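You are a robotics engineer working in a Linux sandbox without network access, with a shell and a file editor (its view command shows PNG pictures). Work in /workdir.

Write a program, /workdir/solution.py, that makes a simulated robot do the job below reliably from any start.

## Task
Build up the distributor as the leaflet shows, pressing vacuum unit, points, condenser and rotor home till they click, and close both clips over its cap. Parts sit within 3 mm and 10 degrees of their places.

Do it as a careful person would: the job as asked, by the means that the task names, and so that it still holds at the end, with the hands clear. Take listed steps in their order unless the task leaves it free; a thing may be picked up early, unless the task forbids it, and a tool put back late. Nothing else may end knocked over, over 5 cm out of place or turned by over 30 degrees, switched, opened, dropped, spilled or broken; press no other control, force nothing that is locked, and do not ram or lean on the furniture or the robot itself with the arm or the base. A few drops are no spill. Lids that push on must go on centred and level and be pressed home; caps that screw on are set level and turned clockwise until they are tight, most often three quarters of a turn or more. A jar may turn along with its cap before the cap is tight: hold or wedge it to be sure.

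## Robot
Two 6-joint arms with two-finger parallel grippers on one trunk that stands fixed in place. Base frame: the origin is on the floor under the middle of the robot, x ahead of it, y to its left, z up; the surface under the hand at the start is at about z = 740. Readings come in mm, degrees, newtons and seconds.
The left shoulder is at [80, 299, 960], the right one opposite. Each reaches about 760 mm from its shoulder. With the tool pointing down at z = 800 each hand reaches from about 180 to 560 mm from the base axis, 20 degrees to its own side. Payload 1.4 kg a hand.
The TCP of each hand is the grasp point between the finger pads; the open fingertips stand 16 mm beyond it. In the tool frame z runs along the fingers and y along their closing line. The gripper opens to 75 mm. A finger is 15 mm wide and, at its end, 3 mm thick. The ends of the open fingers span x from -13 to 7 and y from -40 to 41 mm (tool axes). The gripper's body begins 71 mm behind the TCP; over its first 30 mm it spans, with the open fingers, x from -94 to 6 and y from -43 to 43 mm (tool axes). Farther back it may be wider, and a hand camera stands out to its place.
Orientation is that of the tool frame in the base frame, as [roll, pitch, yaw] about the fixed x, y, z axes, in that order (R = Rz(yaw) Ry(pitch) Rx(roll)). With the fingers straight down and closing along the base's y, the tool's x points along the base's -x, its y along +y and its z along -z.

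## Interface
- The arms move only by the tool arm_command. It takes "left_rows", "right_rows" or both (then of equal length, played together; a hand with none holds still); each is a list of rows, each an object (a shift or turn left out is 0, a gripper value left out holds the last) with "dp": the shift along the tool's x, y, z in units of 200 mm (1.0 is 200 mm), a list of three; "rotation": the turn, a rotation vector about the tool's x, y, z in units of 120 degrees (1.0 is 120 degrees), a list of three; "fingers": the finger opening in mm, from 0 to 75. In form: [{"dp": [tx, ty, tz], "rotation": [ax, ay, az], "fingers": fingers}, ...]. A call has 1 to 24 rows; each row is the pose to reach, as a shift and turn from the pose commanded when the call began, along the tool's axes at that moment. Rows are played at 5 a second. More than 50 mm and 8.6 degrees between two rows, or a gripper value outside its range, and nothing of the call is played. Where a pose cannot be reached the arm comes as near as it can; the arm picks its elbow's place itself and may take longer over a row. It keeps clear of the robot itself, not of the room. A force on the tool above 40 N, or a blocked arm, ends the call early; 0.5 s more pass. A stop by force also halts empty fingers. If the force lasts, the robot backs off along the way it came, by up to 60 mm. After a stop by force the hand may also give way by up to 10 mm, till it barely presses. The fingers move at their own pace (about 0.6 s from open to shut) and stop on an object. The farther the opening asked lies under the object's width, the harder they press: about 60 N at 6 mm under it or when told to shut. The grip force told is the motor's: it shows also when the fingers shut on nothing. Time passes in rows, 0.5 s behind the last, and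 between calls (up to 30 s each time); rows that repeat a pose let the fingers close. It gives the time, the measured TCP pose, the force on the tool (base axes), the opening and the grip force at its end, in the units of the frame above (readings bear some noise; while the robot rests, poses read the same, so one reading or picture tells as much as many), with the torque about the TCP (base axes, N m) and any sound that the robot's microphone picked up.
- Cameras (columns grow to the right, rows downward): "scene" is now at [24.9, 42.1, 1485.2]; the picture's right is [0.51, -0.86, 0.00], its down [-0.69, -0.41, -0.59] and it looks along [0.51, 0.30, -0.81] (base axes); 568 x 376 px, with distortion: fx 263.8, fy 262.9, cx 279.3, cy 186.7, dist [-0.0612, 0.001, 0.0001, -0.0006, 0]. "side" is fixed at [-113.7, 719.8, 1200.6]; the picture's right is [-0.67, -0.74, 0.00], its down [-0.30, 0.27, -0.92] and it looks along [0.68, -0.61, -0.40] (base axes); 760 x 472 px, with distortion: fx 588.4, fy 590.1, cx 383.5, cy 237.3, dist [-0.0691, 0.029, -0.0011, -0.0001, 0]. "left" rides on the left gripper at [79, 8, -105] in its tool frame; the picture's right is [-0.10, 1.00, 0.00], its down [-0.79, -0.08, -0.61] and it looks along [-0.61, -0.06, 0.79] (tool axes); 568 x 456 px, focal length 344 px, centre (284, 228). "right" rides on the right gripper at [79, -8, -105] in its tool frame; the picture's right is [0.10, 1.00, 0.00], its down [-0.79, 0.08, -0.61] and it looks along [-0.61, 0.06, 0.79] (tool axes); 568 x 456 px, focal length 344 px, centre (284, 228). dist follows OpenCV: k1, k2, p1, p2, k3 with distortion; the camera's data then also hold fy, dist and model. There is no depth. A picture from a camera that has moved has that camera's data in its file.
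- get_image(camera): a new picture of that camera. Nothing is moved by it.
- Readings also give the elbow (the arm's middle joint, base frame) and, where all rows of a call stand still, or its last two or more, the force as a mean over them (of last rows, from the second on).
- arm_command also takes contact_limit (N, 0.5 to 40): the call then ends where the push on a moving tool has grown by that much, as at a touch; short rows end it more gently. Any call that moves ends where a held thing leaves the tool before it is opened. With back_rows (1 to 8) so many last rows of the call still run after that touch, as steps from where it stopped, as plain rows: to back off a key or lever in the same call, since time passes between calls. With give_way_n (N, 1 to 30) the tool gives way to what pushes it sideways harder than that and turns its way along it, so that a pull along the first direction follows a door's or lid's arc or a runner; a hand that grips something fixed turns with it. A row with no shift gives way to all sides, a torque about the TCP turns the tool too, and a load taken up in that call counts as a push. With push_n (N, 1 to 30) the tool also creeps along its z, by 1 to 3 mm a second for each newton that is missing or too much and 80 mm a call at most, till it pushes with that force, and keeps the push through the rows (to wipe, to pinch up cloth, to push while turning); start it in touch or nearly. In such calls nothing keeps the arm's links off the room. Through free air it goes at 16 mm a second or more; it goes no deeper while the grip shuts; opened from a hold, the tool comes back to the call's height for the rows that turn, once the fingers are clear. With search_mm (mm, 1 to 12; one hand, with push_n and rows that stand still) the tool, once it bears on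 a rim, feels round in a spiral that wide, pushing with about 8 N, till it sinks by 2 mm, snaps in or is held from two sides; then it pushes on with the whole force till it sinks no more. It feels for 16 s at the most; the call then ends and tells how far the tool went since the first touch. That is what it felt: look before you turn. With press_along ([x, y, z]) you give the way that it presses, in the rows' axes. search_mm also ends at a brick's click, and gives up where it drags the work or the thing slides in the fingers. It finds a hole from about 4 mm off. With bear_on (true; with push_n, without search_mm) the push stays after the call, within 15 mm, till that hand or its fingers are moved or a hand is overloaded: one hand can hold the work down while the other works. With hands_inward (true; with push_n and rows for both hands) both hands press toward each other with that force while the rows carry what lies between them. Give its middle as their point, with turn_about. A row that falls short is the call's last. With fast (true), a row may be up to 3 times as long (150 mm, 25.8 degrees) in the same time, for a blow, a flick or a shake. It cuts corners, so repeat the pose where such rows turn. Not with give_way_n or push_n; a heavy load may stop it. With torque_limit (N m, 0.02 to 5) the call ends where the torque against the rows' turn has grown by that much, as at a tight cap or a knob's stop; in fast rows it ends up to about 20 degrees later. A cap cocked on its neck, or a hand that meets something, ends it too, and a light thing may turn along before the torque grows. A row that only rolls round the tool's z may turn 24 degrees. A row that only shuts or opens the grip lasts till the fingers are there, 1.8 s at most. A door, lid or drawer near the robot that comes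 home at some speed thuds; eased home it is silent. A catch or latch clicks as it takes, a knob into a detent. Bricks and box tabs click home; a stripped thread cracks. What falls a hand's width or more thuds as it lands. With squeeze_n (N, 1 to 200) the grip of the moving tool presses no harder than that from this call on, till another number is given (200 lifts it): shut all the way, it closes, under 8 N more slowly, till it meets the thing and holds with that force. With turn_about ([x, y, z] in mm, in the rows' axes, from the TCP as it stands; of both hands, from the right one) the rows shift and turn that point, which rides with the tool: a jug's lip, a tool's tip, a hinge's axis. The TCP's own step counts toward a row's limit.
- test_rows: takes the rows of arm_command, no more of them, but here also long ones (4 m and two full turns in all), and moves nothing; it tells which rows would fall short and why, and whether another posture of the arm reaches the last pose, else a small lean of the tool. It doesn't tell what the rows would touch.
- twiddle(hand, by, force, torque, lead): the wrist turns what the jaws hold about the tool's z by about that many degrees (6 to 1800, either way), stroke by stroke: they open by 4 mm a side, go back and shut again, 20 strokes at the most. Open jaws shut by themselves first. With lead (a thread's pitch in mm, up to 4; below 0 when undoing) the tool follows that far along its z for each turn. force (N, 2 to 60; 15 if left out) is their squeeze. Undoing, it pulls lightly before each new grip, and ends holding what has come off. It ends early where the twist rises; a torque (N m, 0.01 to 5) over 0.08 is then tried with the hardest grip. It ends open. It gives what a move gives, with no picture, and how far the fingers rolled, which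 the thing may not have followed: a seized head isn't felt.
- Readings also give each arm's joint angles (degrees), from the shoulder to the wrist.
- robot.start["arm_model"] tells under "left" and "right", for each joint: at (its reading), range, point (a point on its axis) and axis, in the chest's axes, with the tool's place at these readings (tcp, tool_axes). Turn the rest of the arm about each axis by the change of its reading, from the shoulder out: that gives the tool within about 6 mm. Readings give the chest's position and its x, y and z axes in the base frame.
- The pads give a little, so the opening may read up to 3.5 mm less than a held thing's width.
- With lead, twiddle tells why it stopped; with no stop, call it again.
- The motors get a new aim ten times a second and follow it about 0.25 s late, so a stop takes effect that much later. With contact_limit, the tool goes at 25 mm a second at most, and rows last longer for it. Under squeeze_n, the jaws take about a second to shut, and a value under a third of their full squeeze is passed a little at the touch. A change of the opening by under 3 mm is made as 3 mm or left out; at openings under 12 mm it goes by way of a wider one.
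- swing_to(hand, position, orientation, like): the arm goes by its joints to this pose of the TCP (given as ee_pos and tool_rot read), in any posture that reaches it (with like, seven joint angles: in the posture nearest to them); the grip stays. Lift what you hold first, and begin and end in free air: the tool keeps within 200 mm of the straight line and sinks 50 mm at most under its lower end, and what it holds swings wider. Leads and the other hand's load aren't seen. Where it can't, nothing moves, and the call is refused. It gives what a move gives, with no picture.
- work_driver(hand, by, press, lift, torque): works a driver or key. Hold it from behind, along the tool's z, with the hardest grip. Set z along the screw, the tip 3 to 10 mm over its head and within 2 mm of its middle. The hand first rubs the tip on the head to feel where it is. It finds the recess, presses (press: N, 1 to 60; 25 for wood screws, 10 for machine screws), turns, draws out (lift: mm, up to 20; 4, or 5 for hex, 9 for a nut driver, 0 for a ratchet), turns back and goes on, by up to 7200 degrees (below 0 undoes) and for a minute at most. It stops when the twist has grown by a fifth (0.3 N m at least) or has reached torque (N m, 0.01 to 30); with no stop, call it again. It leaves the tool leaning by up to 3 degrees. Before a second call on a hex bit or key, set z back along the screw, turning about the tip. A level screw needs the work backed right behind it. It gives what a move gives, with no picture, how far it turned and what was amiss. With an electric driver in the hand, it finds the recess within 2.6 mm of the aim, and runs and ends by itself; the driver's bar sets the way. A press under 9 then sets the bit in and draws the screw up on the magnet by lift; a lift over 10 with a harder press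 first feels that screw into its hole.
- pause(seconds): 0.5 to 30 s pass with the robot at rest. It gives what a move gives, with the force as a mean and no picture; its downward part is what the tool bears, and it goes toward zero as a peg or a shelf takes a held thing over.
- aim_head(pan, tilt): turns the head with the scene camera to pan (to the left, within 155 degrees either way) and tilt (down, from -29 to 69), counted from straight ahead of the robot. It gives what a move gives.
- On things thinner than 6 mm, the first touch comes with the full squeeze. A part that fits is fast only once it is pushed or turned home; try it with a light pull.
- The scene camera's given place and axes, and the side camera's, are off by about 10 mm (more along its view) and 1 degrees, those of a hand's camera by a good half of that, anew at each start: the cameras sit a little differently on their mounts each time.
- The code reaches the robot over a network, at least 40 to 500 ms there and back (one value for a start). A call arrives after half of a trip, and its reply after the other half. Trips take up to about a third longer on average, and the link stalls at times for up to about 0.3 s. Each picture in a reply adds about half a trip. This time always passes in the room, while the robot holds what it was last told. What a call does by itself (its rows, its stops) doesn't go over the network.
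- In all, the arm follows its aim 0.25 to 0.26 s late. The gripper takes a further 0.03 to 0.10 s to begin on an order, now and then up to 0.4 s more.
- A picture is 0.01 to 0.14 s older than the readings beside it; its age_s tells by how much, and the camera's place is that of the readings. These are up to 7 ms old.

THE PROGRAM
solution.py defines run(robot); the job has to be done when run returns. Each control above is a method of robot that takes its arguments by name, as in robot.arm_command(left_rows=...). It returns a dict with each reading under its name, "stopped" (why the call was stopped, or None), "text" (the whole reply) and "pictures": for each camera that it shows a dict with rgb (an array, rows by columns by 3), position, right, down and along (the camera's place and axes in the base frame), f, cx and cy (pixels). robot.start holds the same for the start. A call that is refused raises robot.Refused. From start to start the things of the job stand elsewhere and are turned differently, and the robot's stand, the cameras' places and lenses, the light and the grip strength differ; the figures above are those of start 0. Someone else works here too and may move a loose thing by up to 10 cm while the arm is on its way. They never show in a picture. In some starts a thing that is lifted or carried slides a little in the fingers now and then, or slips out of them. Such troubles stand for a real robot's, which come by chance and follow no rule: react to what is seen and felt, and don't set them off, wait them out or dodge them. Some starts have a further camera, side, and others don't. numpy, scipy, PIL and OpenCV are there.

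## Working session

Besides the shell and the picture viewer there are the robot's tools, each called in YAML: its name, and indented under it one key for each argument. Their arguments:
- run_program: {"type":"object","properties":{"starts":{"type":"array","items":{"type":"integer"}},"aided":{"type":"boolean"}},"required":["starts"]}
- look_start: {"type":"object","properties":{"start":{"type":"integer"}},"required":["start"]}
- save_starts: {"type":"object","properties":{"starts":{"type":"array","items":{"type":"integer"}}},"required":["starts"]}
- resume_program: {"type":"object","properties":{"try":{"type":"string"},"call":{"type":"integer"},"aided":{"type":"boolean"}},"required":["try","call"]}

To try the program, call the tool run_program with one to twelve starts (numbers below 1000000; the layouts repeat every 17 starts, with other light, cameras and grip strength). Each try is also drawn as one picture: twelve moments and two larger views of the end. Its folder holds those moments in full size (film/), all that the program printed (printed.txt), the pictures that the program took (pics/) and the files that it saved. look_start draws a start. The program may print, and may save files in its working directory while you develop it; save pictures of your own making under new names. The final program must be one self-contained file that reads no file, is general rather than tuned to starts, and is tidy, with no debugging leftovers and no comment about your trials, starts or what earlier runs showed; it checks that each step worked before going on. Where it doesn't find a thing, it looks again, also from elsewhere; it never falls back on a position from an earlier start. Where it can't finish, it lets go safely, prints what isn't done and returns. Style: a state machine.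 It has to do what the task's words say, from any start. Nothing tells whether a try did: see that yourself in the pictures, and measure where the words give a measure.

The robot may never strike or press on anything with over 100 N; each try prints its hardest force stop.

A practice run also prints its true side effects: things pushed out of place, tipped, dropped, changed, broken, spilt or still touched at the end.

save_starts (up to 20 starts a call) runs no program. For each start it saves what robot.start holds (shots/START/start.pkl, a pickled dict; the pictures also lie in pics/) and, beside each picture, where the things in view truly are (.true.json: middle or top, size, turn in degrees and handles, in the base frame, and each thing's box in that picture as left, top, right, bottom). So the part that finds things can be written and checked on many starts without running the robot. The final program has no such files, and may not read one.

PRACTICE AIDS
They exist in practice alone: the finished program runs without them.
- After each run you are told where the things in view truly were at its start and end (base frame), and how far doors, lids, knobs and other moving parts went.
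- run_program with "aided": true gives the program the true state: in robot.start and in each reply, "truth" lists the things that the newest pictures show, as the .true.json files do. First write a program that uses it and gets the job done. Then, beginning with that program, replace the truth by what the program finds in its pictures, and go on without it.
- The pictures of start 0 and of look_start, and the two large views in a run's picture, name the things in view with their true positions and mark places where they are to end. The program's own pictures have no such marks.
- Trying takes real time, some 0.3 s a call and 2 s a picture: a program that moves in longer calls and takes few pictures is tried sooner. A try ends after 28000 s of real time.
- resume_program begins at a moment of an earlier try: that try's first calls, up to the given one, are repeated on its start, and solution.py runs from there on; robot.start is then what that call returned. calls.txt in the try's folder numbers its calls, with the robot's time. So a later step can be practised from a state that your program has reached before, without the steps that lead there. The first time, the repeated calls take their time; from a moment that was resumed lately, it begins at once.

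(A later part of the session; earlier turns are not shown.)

```bash
cd /workdir && cat src/e_world.py
```

```text
# ----------------------------------------------------------------------------------------------
# The map: where things are and how the arms err, adjusted to everything seen so far
# ----------------------------------------------------------------------------------------------

VIEW_NOISE = np.array([0.35, 0.35, 0.35, 0.1, 0.1, 0.1])
FIT_NOISE = np.array([0.1, 0.1, 0.1, 0.15, 0.15, 0.15])
MOUNT_SPREAD = np.array([5, 5, 5, 0.6, 0.6, 0.6])
SLIP_SPREAD = np.array([4, 0.7, 4, 4, 12, 6])
SNUG_SPREAD = np.array([0.4, 0.4, 0.2, 0.25, 0.25, 2.5])
ASKEW_SPREAD = np.array([2, 2, 3, 3, 3, 6])
CLIP_SPREAD = np.array([0.4, 0.4, 0.4, 2, 0.5, 0.5])
GRID_PACE = 3.0
GRID = np.stack(np.meshgrid(np.arange(150, 850, GRID_PACE), np.arange(-720, 720, GRID_PACE), [TABLE]), axis=-1)[:, :, 0]


def doubt_about(frame, point, spread):
    """The covariance of a frame's step from spreads along and about the base's axes at a point."""
    turn = adjoint(inv(frame) @ pose(at=point)) * spread
    return turn @ turn.T


def resting_doubt(kind, frame, place, turn):
    """The covariance of a thing that lies on the bench somewhere near a frame."""
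    height, tilt = (0.2, 0.15) if kind.axis is None else (2, 5)
    doubt = doubt_about(frame, carry(frame, kind.mesh.middle), [place, place, height, tilt, tilt, turn])
    doubt[5, 5] += {SHAFT: 15, WEIGHT: 4, ROTOR: 4}.get(kind, 0) ** 2
    return doubt


class Thing:
    """A thing at one place. Once it is moved, a new one stands for it."""

    def __init__(self, kind, frame, doubt=None):
        self.kind, self.frame = kind, frame
        self.anchor(np.eye(6) if doubt is None else doubt)

    def anchor(self, doubt):
        self.prior, self.doubt = self.frame, doubt

    @property
    def middle(self):
        return carry(self.frame, self.kind.mesh.middle)

    @property
    def aloft(self):
        return carry(self.frame, self.kind.mesh.points)[:, 2].min() > TABLE + 15


def near_place(kind, place, spread):
    return Thing(kind, place, doubt_about(place, place[:3, 3], spread))


class View:
    """A picture by an arm's camera, and the things that were measured in it."""

    def __init__(self, arm, picture):
        self.arm, self.picture, self.sightings, self.noise = arm, picture, [], np.zeros(6)
        joints = arm.joints
        taken = nominal_joints(arm.side, picture.frame @ inv(nominal_mount(arm.side)))
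        self.joints = joints if taken is None or np.abs(taken - joints).max() > 0.5 else (joints + taken + arm.slack) / 2
        self.hand, self.cover = hand_mesh(arm.opening), None

    @property
    def camera(self):
        return self.arm.tool_at(self.joints) @ self.arm.mount @ step_pose(self.noise)

    def shows(self, points):
        """The pixels of points, and whether they are uncovered and near enough to be made out."""
        seen = carry(inv(self.camera), points)
        pixels = self.picture.project(seen)
        near = (seen[..., 2] > 50) & (np.linalg.norm(seen, axis=-1) < 560)
        return pixels, near & self.picture.holds(pixels) & (sample(self.cover, pixels) == 0)


class World:
    def __init__(self, arms):
        self.arms, self.things, self.marks, self.views = arms, [], [], []
        self.mounts = {arm: [] for arm in arms}
        self.covariance = np.diag(np.tile(ERRORS_SPREAD, 2) ** 2)

    def find(self, kind):
        return [thing for thing in self.things if thing.kind is kind]

    def columns(self, item):
        if item in self.arms:
            return 21 * self.arms.index(item) + np.arange(21)
        return 42 + 6 * self.marks.index(item) + np.arange(6)

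    def adjust(self, rounds=1):
        """Improves the arms' errors and the places of the things by least squares."""
        for _ in range(rounds):
            size = 42 + 6 * len(self.marks)
            normal, pull, solved = np.zeros((size, size)), np.zeros(size), []
            for arm in self.arms:
                columns = self.columns(arm)
                normal[columns, columns] = 1 / ERRORS_SPREAD ** 2
                pull[columns] = (ERRORS_MEAN - arm.errors) / ERRORS_SPREAD ** 2
            for mark in self.marks:
                columns, trust = self.columns(mark), np.linalg.inv(mark.doubt)
                normal[np.ix_(columns, columns)] = trust
                pull[columns] = -trust @ step_between(mark.prior, mark.frame)
            for view in self.views:
                columns, slopes, miss, noise = self.equations(view)
                trust = np.linalg.inv(np.eye(len(miss)) + noise @ noise.T)
                if view is not self.views[-1]:
                    trust /= 1 + miss @ trust @ miss / (6 * len(miss))
                normal[np.ix_(columns, columns)] += slopes.T @ trust @ slopes
                pull[columns] += slopes.T @ trust @ miss
                solved = columns, slopes, miss, noise.T @ trust
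            self.covariance = np.linalg.inv(normal)
            step = self.covariance @ pull
            for arm in self.arms:
                arm.errors = arm.errors + step[self.columns(arm)]
            for mark in self.marks:
                mark.frame = mark.frame @ step_pose(step[self.columns(mark)])
            columns, slopes, miss, gain = solved
            self.views[-1].noise = VIEW_NOISE * (gain @ (miss - slopes @ step[columns]))

    def equations(self, view):
        camera, by_errors = view.arm.camera_slopes(view.joints)
        count = len(view.sightings)
        columns, slopes = [self.columns(view.arm)], np.zeros((6 * count, 21 + 6 * count))
        miss, noise = np.zeros(6 * count), np.zeros((6 * count, 6))
        for index, (mark, seen, beyond, weight) in enumerate(view.sightings):
            rows, expected = slice(6 * index, 6 * index + 6), inv(camera) @ mark.frame
            by_camera = -weight @ adjoint(inv(expected))
            slopes[rows, :21], slopes[rows, 21 + 6 * index:27 + 6 * index] = by_camera @ by_errors, weight
            miss[rows], noise[rows] = weight @ (step_between(expected, seen) + beyond), by_camera * VIEW_NOISE
            columns.append(self.columns(mark))
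        return np.concatenate(columns), slopes, miss, noise

    def record(self, view, thing, fit):
        """Adds what a fit tells to the map."""
        if thing not in self.marks:
            self.marks.append(thing)
        if view not in self.views:
            self.views.append(view)
        grip = np.linalg.inv(np.linalg.inv(fit.grip + 1e-6 * np.eye(6)) + np.diag(FIT_NOISE ** 2))
        if thing.kind is VACUUM:
            grip[3], grip[:, 3] = 0, 0
        values, vectors = np.linalg.eigh(grip)
        view.sightings.append((thing, fit.frame, fit.held_back(), (vectors * np.sqrt(np.maximum(values, 0))).T))
        self.adjust(3 if len(self.views) < 14 else 1)
        if view is self.views[-1]:
            view.arm.tweak = view.arm.mount @ step_pose(view.noise) @ inv(view.arm.mount)

    def slopes_to(self, arm, joints, thing):
        """How the pose that a camera sees of a thing changes with each unknown of the map."""
        camera, by_errors = arm.camera_slopes(joints)
        slopes = np.zeros((6, len(self.covariance)))
        slopes[:, self.columns(arm)] = -adjoint(inv(thing.frame) @ camera) @ by_errors
        if thing in self.marks:
            slopes[:, self.columns(thing)] = np.eye(6)
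        return slopes

    def doubt(self, view, thing):
        """The covariance of a thing's pose as the view's camera has it."""
        slopes = self.slopes_to(view.arm, view.joints, thing)
        noise = adjoint(inv(thing.frame) @ view.camera) * VIEW_NOISE
        return slopes @ self.covariance @ slopes.T + noise @ noise.T + (0 if thing in self.marks else thing.doubt)

    def screens(self, view, kind, frame, leave_out=None):
        """The hand and the things that may cover a thing in the view or stand behind it."""
        back = inv(view.camera)
        line = carry(back @ frame, kind.mesh.middle)
        bodies = [(view.hand, inv(view.arm.mount))]
        if view.arm.load not in (None, leave_out):
            bodies.append((view.arm.load.kind.mesh, inv(view.arm.mount) @ view.arm.load.frame))
        for other in self.things:
            middle = carry(back, other.middle)
            apart = angle_between(line, middle) * DEG
            if other is not leave_out and apart < 1.1 * (kind.mesh.radius / norm(line)
                                                         + other.kind.mesh.radius / norm(middle)):
                bodies.append((other.kind.mesh, back @ other.frame))
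        return bodies

    def fit(self, view, thing):
        """A fit of the thing that starts where the view ought to show it, or None if it cannot."""
        frame = inv(view.camera) @ thing.frame
        middle = carry(frame, thing.kind.mesh.middle)
        margin = 0.6 * thing.kind.mesh.radius * view.picture.focal / max(middle[2], 1)
        if middle[2] < 50 or not view.picture.holds(view.picture.project(middle), -margin):
            return None
        return Fit(view.picture, thing.kind.mesh, frame, 2 * self.doubt(view, thing),
                   self.screens(view, thing.kind, thing.frame, thing))

    def measure(self, view, thing):
        """The fit of a thing that a view shows about where it ought to be, or None."""
        fit = self.fit(view, thing)
        return fit if fit and fit.slide().shown >= 0.12 and fit.settle().plausible else None

    def track(self, view, thing):
        """Measures a known thing in a view and tells whether it was seen there."""
        fit = self.measure(view, thing)
        if fit:
            self.record(view, thing, fit)
        return fit is not None

    def hides(self, view, thing):
        """Whether the view ought to show next to nothing of a thing."""
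        fit = self.fit(view, thing)
        return fit is None or Painting(view.picture, fit.mesh, fit.frame, fit.others).shown < 0.25

    def track_seated(self, view, old, place):
        """Replaces a thing by what a view shows of it, if anything: snug in its place or clearly askew."""
        self.things.remove(old)
        things = [near_place(old.kind, place, spread) for spread in (SNUG_SPREAD, ASKEW_SPREAD)]
        snug, askew = (self.measure(view, thing) for thing in things)
        thing, fit = (things[1], askew) if askew and (not snug or askew.beats(snug)) else (things[0], snug)
        self.things.append(thing if fit else old)
        if fit:
            self.record(view, thing, fit)
        return self.things[-1]

    def track_load(self, view, *guesses):
        """Measures how the load sits in the fingers, or has slipped there, and tells whether it was seen."""
        arm, load = view.arm, view.arm.load
        back, others = inv(arm.mount), self.screens(view, load.kind, arm.tool @ load.frame, load)
        fit = Fit(view.picture, load.kind.mesh, back @ load.prior, load.doubt, others)
        fit.frame = back @ load.frame
        wide, down = doubt_about(load.frame, np.zeros(3), SLIP_SPREAD), unit(-arm.tool[2, :3] * [1, 0, 1])
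        if fit.settle().score < 0.75:
            guesses += tuple(shift(*(way * down)) @ load.frame for way in (7, 14, 21) if way < load.kind.mesh.radius / 2)
        slipped = max((Fit(view.picture, load.kind.mesh, back @ frame, wide, others).slide().settle()
                       for frame in (load.frame, *guesses)), key=lambda other: (other.beats(fit), other.score))
        fit = slipped if slipped.beats(fit) else fit
        if fit.plausible:
            load.frame = arm.mount @ fit.frame
            if fit is slipped:
                load.anchor(load.doubt + wide / 4)
        return fit.plausible

    def find_again(self, view, old):
        """Replaces a thing by what a view shows of it at its place or nearby, if anything."""
        if old.aloft and self.track(view, old):
            return old
        kind = old.kind
        self.things.remove(old)
        same = not old.aloft and self.fit(view, Thing(kind, old.frame, resting_doubt(kind, old.frame, 3, 5)))
        same = same and same.slide().settle()
        fits = [self.identify(view, kind, old.middle, kind.rests)]
        if not any(fit and fit.convincing for fit in [same] + fits):
            self.cover(view)
            near = np.linalg.norm(GRID - old.middle, axis=2) < 140
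            fits += [self.identify(view, kind, point, kind.rests) for point in self.spots(view, kind, near)]
        best = max((fit for fit in fits if fit and fit.convincing), key=lambda fit: fit.score, default=None)
        if same and same.plausible and (best is None or same.score > best.score - 0.04):
            best = same
        return best and self.add(view, kind, best)

    def orient(self, view, cap):
        """Replaces the cap by one that is turned as its lugs show, or returns None if they are not clear."""
        frame, supports = inv(view.camera) @ cap.frame, []
        others = [(BARE_CAP, frame)] + self.screens(view, CAP, cap.frame, cap)
        for turn in (0, 60, 120):
            outline = Outline(view.picture, LUGS, frame @ pose(rz(turn)), others, 1.5)
            if len(outline.pixels) < 8:
                return None
            _, trust = match_edges(*edge_peaks(view.picture, outline, 3), np.zeros(len(outline.pixels)), 1)
            supports.append(trust @ outline.length / (outline.length.sum() + 10))
        if max(supports) < max(0.3, np.median(supports) + 0.17):
            return None
        frame = cap.frame @ pose(rz(60 * np.argmax(supports)))
        self.things.remove(cap)
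        self.things.append(Thing(CAP, frame, resting_doubt(CAP, frame, 2, 2)))
        return self.things[-1]

    def measure_mount(self, view):
        """Learns how the camera sits on the hand from where it shows the fingers."""
        arm, found = view.arm, self.mounts[view.arm]
        nominal = nominal_mount(arm.side)
        turn = adjoint(nominal) * MOUNT_SPREAD
        fit = FingerFit(view.picture, view.hand, inv(nominal), turn @ turn.T).slide().settle()
        if fit.support > 0.4:
            found.append(step_between(nominal, inv(fit.frame)))
            arm.mount = nominal @ step_pose(np.median(found, axis=0))

    def cover(self, view):
        """Marks what the hand and the known things take up in a view."""
        back, picture = inv(view.camera), view.picture
        cover = np.zeros(picture.size[::-1], np.uint8)
        for mesh, frame in [(view.hand, inv(view.arm.mount))] + [(t.kind.mesh, back @ t.frame) for t in self.things]:
            corners = carry(frame, mesh.points)[mesh.faces]
            for triangle in np.rint(picture.project(corners[corners[:, :, 2].min(axis=1) > 5])).astype(np.int32):
                cv2.fillConvexPoly(cover, triangle, 1)
        view.cover = cv2.dilate(cover, np.ones((5, 5), np.uint8))

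    def place_leaflet(self, views):
        """Finds the leaflet behind the housing by the rim of its paper."""
        self.things = [thing for thing in self.things if thing.kind is not LEAFLET]
        rim = [((0, y, 0), (0, 0, 1)) for y in np.linspace(-200, 200, 21)]
        rim += [((0, 210 * side, z), (0, -side, 0)) for z in np.linspace(10, 130, 8) for side in (-1, 1)]
        points = np.array([np.add(point, np.multiply(inward, step)) for step in (5, -5) for point, inward in rim])
        signs, housing = np.repeat([1, -1], len(rim)), self.find(HOUSING)[0].frame
        shifts = np.array([(x, y, 0) for x in range(90, 230, 4) for y in range(-100, 101, 5)]) @ housing[:3, :3].T
        frames = [housing @ pose(rz(turn)) for turn in np.arange(-9, 9.1, 1.5)]
        scores = np.zeros((len(frames), len(shifts)))
        for view in views:
            self.cover(view)
            for score, frame in zip(scores, frames):
                pixels, free = view.shows(carry(frame, points @ ry(27).T) + shifts[:, None])
                paper = np.maximum(view.picture.evidence(pixels, PAPER), 0) * free
                score += paper @ signs
        turn, place = np.unravel_index(scores.argmax(), scores.shape)
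        self.things.append(Thing(LEAFLET, shift(*shifts[place]) @ frames[turn]))

    @staticmethod
    def spots(view, kind, region):
        """The points in a region of the grid where the colours hint at a kind of thing, best first."""
        points, size = GRID + carry(kind.rests[0], kind.mesh.middle), kind.mesh.radius / GRID_PACE
        pixels, free = view.shows(points)
        hints = np.maximum(view.picture.evidence(pixels, kind.key), 0) * (free & region)
        hints = cv2.GaussianBlur(hints.astype(np.float32), (0, 0), 0.45 * size)
        peaks = (hints == cv2.dilate(hints, np.ones((2 * int(size) + 1,) * 2, np.uint8))) & (hints > 0.12)
        return points[peaks][np.argsort(-hints[peaks])][:4]

    def identify(self, view, kind, spot, rests):
        """The best fit of a kind of thing that lies at a spot in one of these ways, or None."""
        tries, eye = [], view.camera[:3, 3]
        for rest in rests:
            height = carry(rest, kind.mesh.middle)[2] + TABLE
            x, y, _ = spot + (eye - spot) * (height - spot[2]) / (eye[2] - spot[2])
            for turn in range(0, kind.period if rest[2, 2] > 0.99 else 360, 120 if kind in (PLATE, CAP) else 22):
                frame = pose(rz(turn), (x, y, TABLE)) @ rest
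                fit = self.fit(view, Thing(kind, frame, resting_doubt(kind, frame, 0.15 * kind.mesh.radius + 3, 10)))
                if fit and fit.slide().colour > 0.2 and fit.shown > 0.3:
                    tries.append(fit)
        if kind is HOUSING:
            tries = [fit for fit in tries if (view.camera @ fit.frame)[:2, 0] @ spot[:2] > 0]
        tries = [fit.settle((3, 2, 1.3)) for fit in sorted(tries, key=lambda fit: -fit.colour)[:4]]
        return self.best_turn(kind, max(tries, key=lambda fit: fit.score)) if tries else None

    @staticmethod
    def best_turn(kind, fit):
        """Tries the turns about its axis that make a thing look nearly the same."""
        if fit.support < 0.2:
            return fit
        tries = [fit.turned(turn).settle((2, 1.3)) for turn in range(kind.lookalike, kind.period, kind.lookalike)]
        return max([fit] + tries, key=lambda fit: fit.score).settle((1.1, 0.8))

    def add(self, view, kind, fit):
        """Puts a thing that was found on the bench into the map."""
        frame = kind.lying_near(view.camera @ fit.frame)
        self.things.append(Thing(kind, frame, resting_doubt(kind, frame, 30, 20)))
        self.record(view, self.things[-1], fit)
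        return self.things[-1]
```

```bash
cd /workdir && cat src/f_plan.py
```

```text
# ----------------------------------------------------------------------------------------------
# Planning: room for the hand, routes, viewpoints, grasps and the seats of the parts
# ----------------------------------------------------------------------------------------------

# The hand in the tool's axes: the corners of its fingers, and rounded boxes for its body, motor and camera.
HAND_CORNERS = np.array([[x, side * thick, z] for z, far, thick in zip(FINGER_Z, FINGER_REACH, FINGER_THICK)
                         for x in (far, FINGER_NEAR) for side in (-1, 1)])
CAMERA_MIDDLE, CAMERA_RADIUS = np.array([84, 0, -112]), 25
HAND_LOW = np.array([[[-94, -50, -105]], [[-44, 0, -170]], [[0, -8, -112]]])
HAND_HIGH = np.array([[[12, 50, -66]], [[-44, 0, -105]], [[84, 8, -112]]])
HAND_ROUNDING = np.array([[0], [38], [CAMERA_RADIUS]])
CAMERA_CORNERS = np.array([[x, y, z] for x, z in ((92, -103), (105, -116)) for y in (-25, 25)])
STAND_FRONT, STAND_TOP, SHOULDER_RADIUS, WRIST_RADII = 161, 856, 55, np.array([54, 42, 38])
FINGERTIP, SHOVE_OPENING, HOVER = np.array([2.5, 0, 16]), 6, 55


def box_gap(points, low, high):
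    beyond = np.maximum(np.maximum(low - points, points - high), 0)
    return np.sqrt(np.einsum("...i,...i", beyond, beyond))


def hand_gaps(points, opening):
    """The distances from the hand to points in the tool's axes."""
    x, y, z = points.T
    beside = np.abs(y) - opening / 2
    finger = np.array([np.maximum(0.74 * (np.interp(z, FINGER_Z, FINGER_REACH) - x), x - FINGER_NEAR),
                       np.maximum(-beside, beside - np.interp(z, FINGER_Z, FINGER_THICK)), np.maximum(z - 16, -71 - z)])
    finger = np.linalg.norm(np.maximum(finger, 0), axis=0) + np.minimum(finger.max(axis=0), 0)
    return np.minimum(finger, (box_gap(points, HAND_LOW, HAND_HIGH) - HAND_ROUNDING).min(axis=0))


def hand_corners(opening):
    return HAND_CORNERS + np.sign(HAND_CORNERS * [0, 1, 0]) * opening / 2


def bench_gap(tool, opening):
    """The height of the hand's lowest point over the bench."""
    lowest = min((hand_corners(opening) @ tool[2, :3]).min(), CAMERA_MIDDLE @ tool[2, :3] - CAMERA_RADIUS)
    return lowest + tool[2, 3] - TABLE


def stand_gap(arm, joints, opening):
    """The room that hand and wrist have to the robot's stand and shoulders, and to where it has refused to go on."""
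    frames = link_frames(arm.side, joints)
    x, y, z = carry(frames[6], np.vstack([hand_corners(opening), CAMERA_CORNERS])).T
    shoulders = np.hypot(x - arm.foot[0], np.abs(y) - abs(arm.foot[1])) - SHOULDER_RADIUS
    wrist = np.vstack([frames[3:5, :3, 3], carry(frames[6], (-44, 0, -135))])
    wrist = box_gap(wrist, -math.inf, (STAND_FRONT, math.inf, STAND_TOP)) - WRIST_RADII
    return min(np.maximum(x - STAND_FRONT, z - STAND_TOP).min(), shoulders.min(), wrist.min(),
               *(2 * np.abs(joints - barred).max() for barred in arm.barred))


def things_gap(things, tool, opening, enough=30):
    """The least distance from the hand to some things; more than enough is not told apart."""
    gap, back = enough, inv(tool)
    for thing, apart in zip(things, hand_gaps(carry(back, np.reshape([t.middle for t in things], (-1, 3))), opening)):
        if apart < thing.kind.mesh.radius + gap:
            gap = min(gap, hand_gaps(carry(back @ thing.frame, thing.kind.cloud), opening).min())
    return gap


def points_gap(things, points, enough):
    gap = enough
    for thing in things:
        local = carry(inv(thing.frame), points)
        local = local[box_gap(local, thing.kind.mesh.low, thing.kind.mesh.high) < gap]
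        if len(local):
            gap = min(gap, thing.kind.tree.query(local, distance_upper_bound=gap)[0].min())
    return gap


def arm_gap(things, arm, joints, opening, floor=0):
    """The room that the arm and its load have at these joint angles."""
    frames = arm.true_frames(joints)
    tool, forearm = frames[6], np.linspace(frames[2, :3, 3], frames[3, :3, 3], 6)
    gap = min(bench_gap(tool, opening) - floor, things_gap(things, tool, opening), stand_gap(arm, joints, opening) - 4,
              points_gap(things, np.vstack([forearm, frames[4, :3, 3]]), 80) - 50)
    if arm.load:
        mesh = arm.load.kind.mesh
        points = carry(tool @ arm.load.frame, mesh.cloud(mesh.radius / 5))
        gap = min(gap, points[:, 2].min() - TABLE - floor, points_gap(things, points, 30))
    return gap


def raised(arm, tool, height):
    """Joint angles that hold the tool so much higher, drawn in as far as the arm's reach demands."""
    inward = unit((arm.foot - tool[:3, 3]) * [1, 1, 0])
    for drawn in np.arange(0, 2.01, 0.125) * height:
        joints = arm.joints_for(shift(*(height * UP + drawn * inward)) @ tool)
        if joint_room(joints) > 1:
            return joints
    return None


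def withdrawn(tool, height):
    """The tool drawn back along its fingers by up to 24 mm, and from there upward."""
    return shift(0, 0, max(height - 24, 0)) @ tool @ shift(0, 0, -min(height, 24))


def descent(tool):
    return [withdrawn(tool, height) for height in (0, 11, 24, 38, HOVER)]


def route(things, arm, goal, floor=0, care=1.0):
    """Joint angles that lead clear of everything to the goal: aside if need be, up, across and down."""
    start, opening = arm.joints, arm.opening
    ends = [(joints, arm.tool_at(joints), arm_gap(things, arm, joints, opening, floor)) for joints in (start, goal)]

    def clear(a, b):
        way = step_between(arm.tool_at(a), arm.tool_at(b))
        for joints in np.linspace(a, b, math.ceil(max(norm(way[:3]) / 15, np.abs(b - a).max() / 5)) + 1)[1:]:
            place = arm.tool_at(joints)[:3, 3]
            needed = min(24, *(min(gap - 2, 5) + 0.15 * max(norm((place - tool[:3, 3]) * [1, 1, 0.3]) - 12, 0)
                               for _, tool, gap in ends))
            if arm_gap(things, arm, joints, opening, floor) < min(needed, care * needed):
                return False
        return True

    cruise = 160 if norm((ends[0][1] - ends[1][1])[:2, 3]) > 60 else 0
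    levels = TABLE + np.concatenate([np.arange(cruise, 361, 40), np.arange(cruise - 40, -1, -40)])
    for sidestep in [np.zeros(3)] + [45 * rz(course)[:, 0] for course in range(0, 360, 45)]:
        aside = arm.joints_for(shift(*sidestep) @ ends[0][1]) if sidestep.any() else start
        for level in levels if aside is start or joint_room(aside) > 1 and clear(start, aside) else []:
            corners = [joints if tool[2, 3] > level else raised(arm, arm.tool_at(joints), level - tool[2, 3])
                       for joints, (_, tool, _) in zip((aside, goal), ends)]
            if all(corner is not None for corner in corners):
                path = [aside, *corners, goal]
                if clear(*corners) and clear(*path[:2]) and clear(*path[2:]):
                    return path[aside is start:]
    return None


def viewpoints(things, arm, point, distance, floor=0):
    """Joint angles from which the arm's camera shows a point clear of the fingers, the best first."""
    found, outward = [], heading(point - arm.foot)
    for turn, tilt in itertools.product(range(-100, 101, 25), (-15, 0, 15, 30, 42)):
        rot = rz(outward + turn) @ ry(-tilt) @ DOWN
        eye = point - distance * rot @ [-sin(19), 0, cos(19)]
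        place = eye - rot @ arm.mount[:3, 3]
        joints = arm.joints_for(pose(rot, place)) if norm((place - arm.foot)[:2]) > 175 else None
        if joint_room(joints) > 4 and arm_gap(things, arm, joints, arm.opening, floor) > 20:
            hidden = points_gap([t for t in things if norm(t.middle - point) > t.kind.mesh.radius],
                                np.linspace(point, eye, 25)[2:], 15) < 15
            found.append((abs(turn) / 100 + abs(tilt - 5) / 30 + 3 * hidden, joints))
    return sorted(found, key=lambda entry: entry[0])


class Grasp:
    """A way to hold a part: the tool's pose in the part's axes. A firm one will do for seating it."""

    def __init__(self, tool, middle, width, play, cost=0.0, firm=True):
        self.tool, self.middle, self.width, self.play, self.cost, self.firm = tool, middle, width, play, cost, firm
        self.opening, self.square, self.shifted = width + 2 * play, tool, False

    def skewed(self, kind, frame):
        """Rougher grasps of the part at a frame, turned about the vertical and leaning sideways."""
        up, most = frame[2, :3], 0 if kind in ROUND_GRIPS else min(20, 520 / self.width)
        level = unit(np.cross(up, self.tool[:3, 1]))
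        for turn, lean in itertools.product({0, -most, most}, range(-28, 29, 7)):
            tool = pose(rotmat(up * turn) @ rotmat(level * lean), self.middle) @ shift(*-self.middle) @ self.tool
            tool = shift(*(up * max(0, 1 - bench_gap(frame @ tool, self.opening)))) @ tool
            x, y, z = carry(inv(tool), kind.cloud).T
            bitten = y[(z < 13.5) & (np.abs(x - FINGERTIP[0]) < 6) & (np.abs(y) < self.opening / 2)]
            if (turn or lean) and len(bitten) and np.ptp(bitten) > self.width * cos(lean) - 1.5:
                grasp = Grasp(tool, self.middle, self.width, self.play, self.cost + abs(turn) / 15 + abs(lean) / 8, False)
                grasp.square = self.tool
                yield grasp


def grasps(kind, middle, width, turns, tilts, depths, play=6, cost=0.0, firm=True, axes=LEVEL):
    """Grasps that come down on a point, closing along y turned about z and tilted about that line."""
    found = []
    for turn, tilt, depth in itertools.product(turns, tilts, depths):
        tool = pose(axes @ rz(turn) @ ry(tilt) @ DOWN, middle) @ shift(-2, 0, -depth)
        points = carry(inv(tool), kind.cloud)
        beside = points[np.abs(points[:, 1]) > width / 2 + 0.8]
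        if hand_gaps(points, width + 2 * play).min() > 0.9 and (kind is not ROTOR or all(hand_gaps(beside, width) > 4)):
            found.append(Grasp(tool, np.array(middle, float), width, play, cost + 0.15 * (depth - depths[0]), firm))
    return found


ROUND, HALVES, QUARTERS = range(0, 360, 15), (0, 180), (90, 270)
ALL_TILTS, SOME_TILTS = range(-180, 180, 9), (0, -10, 10, -20, 20, -30, 30, -40, 40, -48, 48)
ROUND_GRIPS = (PLATE, SHAFT, ROTOR, CAP)
TURN_IN_GRIP = (*ROUND_GRIPS, WEIGHT)
GRASPS = {
    VACUUM: grasps(VACUUM, (-36.8, 0, 0), 45.6, HALVES, range(-72, 73, 6), (4,), play=8),
    PLATE: grasps(PLATE, (0, 0, 13), 23.2, ROUND[::3], SOME_TILTS, (9, 11, 13), play=4)
    + grasps(PLATE, (0, 0, 13), 23.2, [*ROUND[1::3], *ROUND[2::3]], SOME_TILTS, (11, 13), play=4, cost=1, firm=False),
    POINTS: grasps(POINTS, (0, 0, 12), 28, QUARTERS, ALL_TILTS, (12.5, 14))
    + grasps(POINTS, (-8.5, 0, 9.5), 13.6, HALVES, ALL_TILTS, (11, 13), cost=1, firm=False)
    + grasps(POINTS, (-8.5, 0, 8.4), 17, HALVES, ALL_TILTS, (11, 13, 14.5), cost=1, firm=False, axes=rx(90)),
    CONDENSER: grasps(CONDENSER, (0, 0, 11), 24, QUARTERS, ALL_TILTS, (12.5, 13.5))
    + grasps(CONDENSER, (0, 0, 8.8), 16.4, HALVES, ALL_TILTS, (11, 13), cost=1, firm=False),
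    SHAFT: grasps(SHAFT, (0, 0, 88), 11.6, ROUND, range(-60, 61, 10), (7, 10), play=4)
    + grasps(SHAFT, (0, 0, 45), 11.8, ROUND, (85, 100, 115, 130, -85, -100, -115, -130), (10,), cost=1, firm=False)
    + grasps(SHAFT, (0, 0, 88), 11.6, ROUND, (70, -70, 80, -80), (10,), play=4, cost=1, firm=False),
    WEIGHT: sum((grasps(WEIGHT, (22 * cos(a), 22 * sin(a), 5.5), 15.3, (a + 90, a + 270), SOME_TILTS, (12, 13.5), 5,
                        ((a - 42) / 24) ** 2, 15 < a < 75) for a in (10, 25, 40, 55, 70, 82)), [])
    + sum((grasps(WEIGHT, (12.2, 11.8, z), 46, (40, 220), ALL_TILTS, (12, 13.5), 5, 1.5 + abs(z - 4.3) / 4, False)
           for z in (0.3, 4.3, 8.3)), []),
    ROTOR: grasps(ROTOR, (0, 0, 9.5), 24, (0, -10, 10, -20, 20, 180, 170, 190, 160, 200), SOME_TILTS, (9, 12))
    + sum((grasps(ROTOR, rz(a) @ (9.2, 0, z), 41.7, (a + 90, a + 270), ALL_TILTS, (10, 13), 6, 1.5 + abs(a) / 10, False)
           for a, z in ((0, 12), (-11, 12), (11, 12), (0, 9))), []),
    CAP: grasps(CAP, (0, 0, 89), 17.2, ROUND, SOME_TILTS, (3, 8), play=5),
}


class Seat:
    """Where a part belongs on its base and from which way it comes.

    Three distances from there tell where it meets the mouth, where it is surely inside, and
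    where it is let go. A part that is turned in stands in its bore already."""

    def __init__(self, kind, base, frames, mouth, inside, let_go=0.0, way=-UP, clicks=False, turned_in=False,
                 tolerance=(2.2, 7.5)):
        self.kind, self.base, self.frames, self.way, self.tolerance = kind, base, frames, np.array(way, float), tolerance
        self.mouth, self.inside, self.let_go, self.clicks, self.turned_in = mouth, inside, let_go, clicks, turned_in

    def holds(self, part, place):
        """Whether a part is within the tolerance of its place."""
        errors = norm(part.middle - carry(place, self.kind.mesh.middle)), norm(step_between(place, part.frame)[3:])
        return all(np.less(errors, self.tolerance))


def turns_at(place, turns):
    return [pose(rz(turn), place) for turn in turns]


SEATS = [
    Seat(VACUUM, HOUSING, [shift(-30.8, 0, 54)], 12.7, 8.5, way=(1, 0, 0), clicks=True),
    Seat(PLATE, HOUSING, [shift(0, 0, 74)], 10, 4),
    Seat(POINTS, PLATE, [shift(0, 25.5, 4)], 4.4, 2.9, clicks=True),
    Seat(CONDENSER, PLATE, turns_at((0, -25.5, 4), HALVES), 4.4, 2.9, clicks=True),
    Seat(SHAFT, HOUSING, turns_at((0, 0, 39.3), ROUND), 52.7, 43, tolerance=(12, 12)),
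    Seat(SHAFT, HOUSING, turns_at((0, 0, 33.6), HALVES), 5.7, 2.8, turned_in=True),
    Seat(WEIGHT, SHAFT, turns_at((0, 0, 72), (90,)), 11.3, 8, let_go=5),
    Seat(WEIGHT, SHAFT, turns_at((0, 0, 72), (270,)), 11.3, 8, let_go=5),
    Seat(ROTOR, SHAFT, turns_at((0, 0, 84.3), (270,)), 9.7, 5, clicks=True),
    Seat(CAP, HOUSING, turns_at((0, 0, 78), HALVES), 6, 4),
]


class Move:
    """A part's way from where it lies: the arm, the grasp, and its seat or a stop on the bench.

    A part that is shoved is not held: the grasp is where the fingertips start behind it."""

    def __init__(self, cost, part, arm, grasp, goal, final=False, shoved=False):
        self.cost, self.part, self.arm, self.grasp, self.goal = cost, part, arm, grasp, goal
        self.final, self.shoved = final, shoved


def cheapest(costs, count):
    return dict(sorted(costs.items(), key=lambda item: item[1])[:count])


class Planner:
    """Finds a grasp that serves both where a part lies and at its seat, or else a stop between."""

    def __init__(self, arms, others, part, seat, base, shunned, least_room):
        self.arms, self.others, self.part, self.seat, self.base = arms, others, part, seat, base
        self.shunned, self.least_room = shunned, least_room
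        self.lying = [thing for thing in others if thing.kind in GRASPS and not thing.aloft]
        self.way = base[:3, :3] @ seat.way
        self.choices = list(itertools.product(arms, GRASPS[part.kind]))

    @staticmethod
    def awkwardness(arm, tool, opening, rise):
        """The cost of a tool pose for an arm that must get there from a rise away."""
        joints = arm.joints_for(tool)
        if joint_room(joints) < 2.5 or joint_room(arm.joints_for(shift(*rise) @ tool)) < 1.5:
            return math.inf
        if tool[0, 3] < 400 and stand_gap(arm, joints, opening) < 12:
            return math.inf
        return ((angle_between(tool[:3, 2], -UP) / 35) ** 2 + max(0, 1 - joint_room(joints) / 15) * 2
                + max(0, 60 - joints[2]) / 25 + max(0, 34 - joints[2]) / 3)

    def reachable(self, frame, choices, low=0.8):
        """The cost of those pairs of an arm and a grasp that get at the part over an empty bench."""
        costs = {}
        for arm, grasp in choices:
            tool = frame @ grasp.tool
            if tool[2, 2] < -0.6 and abs(tool[2, 1]) < 0.5 and bench_gap(tool, grasp.opening) > low:
                lean = abs(tool[2, 1])
                cost = self.awkwardness(arm, tool, grasp.opening, 20 * UP) + grasp.cost + 5 * lean
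                if cost < math.inf and (lean < 0.2 or not grasp.firm):
                    costs[arm, grasp] = cost
        return costs

    def room(self, tools, opening, things=None):
        """The hand's least distance from things at some poses."""
        gap = 10
        for tool in tools:
            if gap > -1:
                gap = things_gap(self.others if things is None else things, tool, opening, gap)
        return gap

    def screened(self, arm, frame, grasp):
        """How much other things keep the camera from seeing a part that the hand comes down on, from 0 to 1."""
        eye = (frame @ grasp.tool @ arm.mount)[:3, 3] + 30 * UP
        return 1 - points_gap(self.others, np.linspace(carry(frame, grasp.middle), eye, 14)[2:], 12) / 12

    def distrust(self, arm, grasp):
        """The cost of being like the grasps that have led to setbacks."""
        return 2 * sum(arm is other and norm(step_between(tool, grasp.tool)[3:]) < 22 for other, tool in self.shunned)

    def level_choices(self, up):
        """The pairs of an arm and a grasp that come from above and close level, given the part's upward way."""
        return [(arm, grasp) for arm, grasp in self.choices
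                if abs(up @ grasp.tool[:3, 1]) < 0.2 and up @ grasp.tool[:3, 2] < -0.6]

    def picks(self, frame=None, rough=True):
        """The cost of each way to pick the part up, with rough ways only where there is no good one."""
        def roomy(choices):
            costs = {}
            for (arm, grasp), cost in cheapest(self.reachable(frame, choices), None).items():
                tools = descent(frame @ grasp.tool) if len(costs) < 200 else None
                room = self.room(tools, grasp.opening) if tools else 0
                if room > self.least_room and self.room(tools[1:], grasp.opening, [part]) > 3:
                    costs[arm, grasp] = (cost + (10 - room) ** 2 / 12 + 4 * self.screened(arm, frame, grasp)
                                         + self.distrust(arm, grasp))
            return costs

        frame = self.part.frame if frame is None else frame
        part, level = Thing(self.part.kind, frame), self.level_choices(frame[2, :3])
        costs = roomy(level)
        if rough and min(costs.values(), default=math.inf) > 5:
            costs.update(roomy((arm, skewed) for arm, grasp in level for skewed in grasp.skewed(part.kind, frame)))
        return costs

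    def blindness(self, arm, tool, goal):
        """The cost of a poor view of the seat from the camera."""
        camera = shift(*(-self.way * self.seat.mouth)) @ tool @ arm.mount
        mouth = goal[:3, 3] - self.way * self.seat.mouth
        _, down, along = carry(inv(camera), mouth)
        steep = angle_between(mouth - camera[:3, 3], -UP)
        return max(0, -down / along - 0.35) * 40 + max(0, steep - 60) / 10 + max(0, 18 - steep) / 4

    def seatings(self, choices, enough=12, least_room=0.3):
        """The cheapest moves by which these pairs of an arm and a grasp seat the part."""
        options, rise = [], -self.way * (self.seat.mouth + 12)
        goals = [self.base @ frame for frame in self.seat.frames]
        if self.seat.turned_in:
            goals = [min(goals, key=lambda goal: norm(step_between(goal, self.part.frame)))]
        for ((arm, grasp), before), goal in itertools.product(choices.items(), goals):
            tool = shift(*(-self.way * self.seat.let_go)) @ goal @ grasp.tool
            if grasp.firm and tool[2, 2] < -0.6 and bench_gap(tool, grasp.opening) > 4:
                cost = before + self.awkwardness(arm, tool, grasp.opening, rise)
                if cost < math.inf:
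                    cost += self.blindness(arm, tool, goal)
                    options.append((Move(cost, self.part, arm, grasp, goal, final=True), tool))
        moves = {}
        for move, tool in sorted(options, key=lambda option: option[0].cost):
            if len(moves) < enough and (move.arm, move.grasp) not in moves:
                tools = [shift(*(share * rise)) @ tool for share in (0, 0.2, 0.45, 0.7, 1, 1.5, 2)]
                room = self.room(tools[:5], move.grasp.width + 2)
                if room > least_room and self.room(tools, move.grasp.opening, self.lying) > 6 + least_room:
                    move.cost += max(0, 4 - room) / 2
                    moves[move.arm, move.grasp] = move
        return moves

    def ways_down(self, now):
        """The turns in which a part that lay so may be let go on the bench, each with the one it comes to rest in."""
        kind = self.part.kind
        if kind.axis is not None:
            now = LEVEL if kind is VACUUM else ry(65) @ rz(heading((-now[2, 0], now[2, 1])))
        yield now, now
        for rest in (rest[:3, :3] for rest in kind.rests if kind.axis is None):
            if abs(rest[2] @ now[2]) < 0.5 and rest[2, 2] > now[2, 2] - 0.5:
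                short = 5 if kind is WEIGHT and rest[2, 2] < 0.5 else 24
                yield rest @ rotmat(unit(np.cross(now[2], rest[2])) * short), rest

    def prospects(self, rest):
        """What remains to be done after each way to pick the part from this turn: seat it, or tip it farther up."""
        choices = self.level_choices(rest[2])
        costs = {choice: move.cost for choice, move in self.seatings(dict.fromkeys(choices, 0), 60).items()}
        for held, then in self.ways_down(rest):
            frame = shift(0, 0, TABLE) @ self.part.kind.resting(held)
            for arm, grasp in choices if then[2, 2] > rest[2, 2] + 0.5 else []:
                tool = frame @ grasp.tool
                if tool[2, 2] < -0.7 and abs(tool[2, 1]) < 0.2 and bench_gap(tool, grasp.opening) > -1:
                    costs.setdefault((arm, grasp), 16 - 8 * then[2, 2])
        return costs

    def relay(self, picks, spots):
        """The move to the stop on the bench from which the seat is best reached, or None."""
        picks, best, kind = cheapest(picks, 50), None, self.part.kind
        for held, rest in self.ways_down(kind.lying_near(self.part.frame)[:3, :3]):
            prospects = self.prospects(rest)
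            for spot, turn in itertools.product(spots, range(0, 360, 30)):
                goal = pose(rz(turn), spot) @ kind.resting(held)
                puts = {choice: cost + picks[choice] for choice, cost in self.reachable(goal, picks, -1).items()}
                if puts and norm(step_between(self.part.frame, goal)) > 25:
                    onward = self.reachable(pose(rz(turn), spot) @ kind.resting(rest), prospects)
                    onward = sorted(cost + prospects[choice] for choice, cost in onward.items())
                    onward = np.mean(onward[:4]) if len(onward) > 1 else 30 + abs(spot[1]) / 100
                    for (arm, grasp), cost in cheapest(puts, 3).items():
                        if ((best is None or cost + onward < best.cost)
                                and self.room(descent(goal @ grasp.tool), grasp.opening) > 9):
                            best = Move(cost + onward, self.part, arm, grasp, goal)
        return best

    def strokes(self, course, length):
        """The moves that shove the part so far along the bench with the fingertips, the cheapest first."""
        part, moves = self.part, []
        points = carry(part.frame, part.kind.cloud)
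        centre, way = points.mean(axis=0) * [1, 1, 0], rz(course)[:, 0]
        along, across, _ = ((points - centre) @ rz(course)).T
        tip = centre + way * (along[np.abs(across) < 9].min() - 14) + (TABLE + 5) * UP
        for swing, lean, roll in itertools.product(range(0, 360, 30), (8, 20, 32, 44), range(0, 360, 30)):
            tool = pose(rz(swing) @ rx(lean) @ rz(roll) @ DOWN, tip) @ shift(*-FINGERTIP)
            tool = shift(0, 0, 2 - bench_gap(tool, SHOVE_OPENING)) @ tool
            for arm in self.arms if carry(tool, FINGERTIP)[2] < TABLE + 6 else []:
                cost = sum(self.awkwardness(arm, shift(*(step * way)) @ tool, SHOVE_OPENING, 10 * UP)
                           for step in (0, length + 8)) / 2
                grasp = Grasp(inv(part.frame) @ tool, part.kind.mesh.middle, SHOVE_OPENING, 0)
                moves.append(Move(cost + self.distrust(arm, grasp), part, arm, grasp,
                                  shift(*((length + 8) * way)) @ part.frame, shoved=True))
        return sorted((move for move in moves if move.cost < math.inf), key=lambda move: move.cost)

    def shove(self):
        """The move that shoves a part which the fingers cannot get round to a better place, or None."""
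        part, places = self.part, []
        points = carry(part.frame, part.kind.cloud)
        for course, length in itertools.product(range(0, 360, 30), (30, 60)):
            way = rz(course)[:, 0] * length
            gaps = [points_gap(self.others, points + share * way, 50) for share in (0, 0.3, 0.6, 1)]
            if min(gaps[1:]) > min(gaps[0], 8):
                picks = self.picks(shift(*way) @ part.frame, rough=False)
                far = min(norm(part.middle + way - arm.foot) for arm in self.arms)
                places.append((np.mean(sorted([*picks.values(), 12, 12, 12, 12])[:4]) - gaps[-1] / 10
                               + max(0, far - 480) / 15 + length / 40, course, length))
        for _, course, length in sorted(places):
            for move in self.strokes(course, length):
                start, end = part.frame @ move.grasp.tool, move.goal @ move.grasp.tool
                if (self.room(descent(start), SHOVE_OPENING, [part]) > 2
                        and self.room([*descent(start), blend(start, end, 0.5), *descent(end)], SHOVE_OPENING) > 4):
                    return move
        return None

    def seat_is_open(self):
        """Whether the part and the hand have room at the seat."""
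        goal, reach = self.base @ self.seat.frames[0], np.linspace(0, self.seat.mouth + 30, 4)
        passage = np.vstack([carry(goal, self.part.kind.cloud) - out * self.way for out in reach])
        return points_gap(self.lying, passage, 6) > 5 and self.seatings(dict.fromkeys(self.choices, 0), 1)

    def plan(self, spots):
        """The best move for the part, or None."""
        if not self.seat_is_open():
            return None
        picks = self.picks()
        move = min(self.seatings(picks).values(), key=lambda move: move.cost, default=None)
        if (move is None or move.cost > 7) and not self.seat.turned_in:
            relay = self.relay(picks, spots)
            if relay and (move is None or relay.cost + 4 < move.cost):
                return relay
        return move
```

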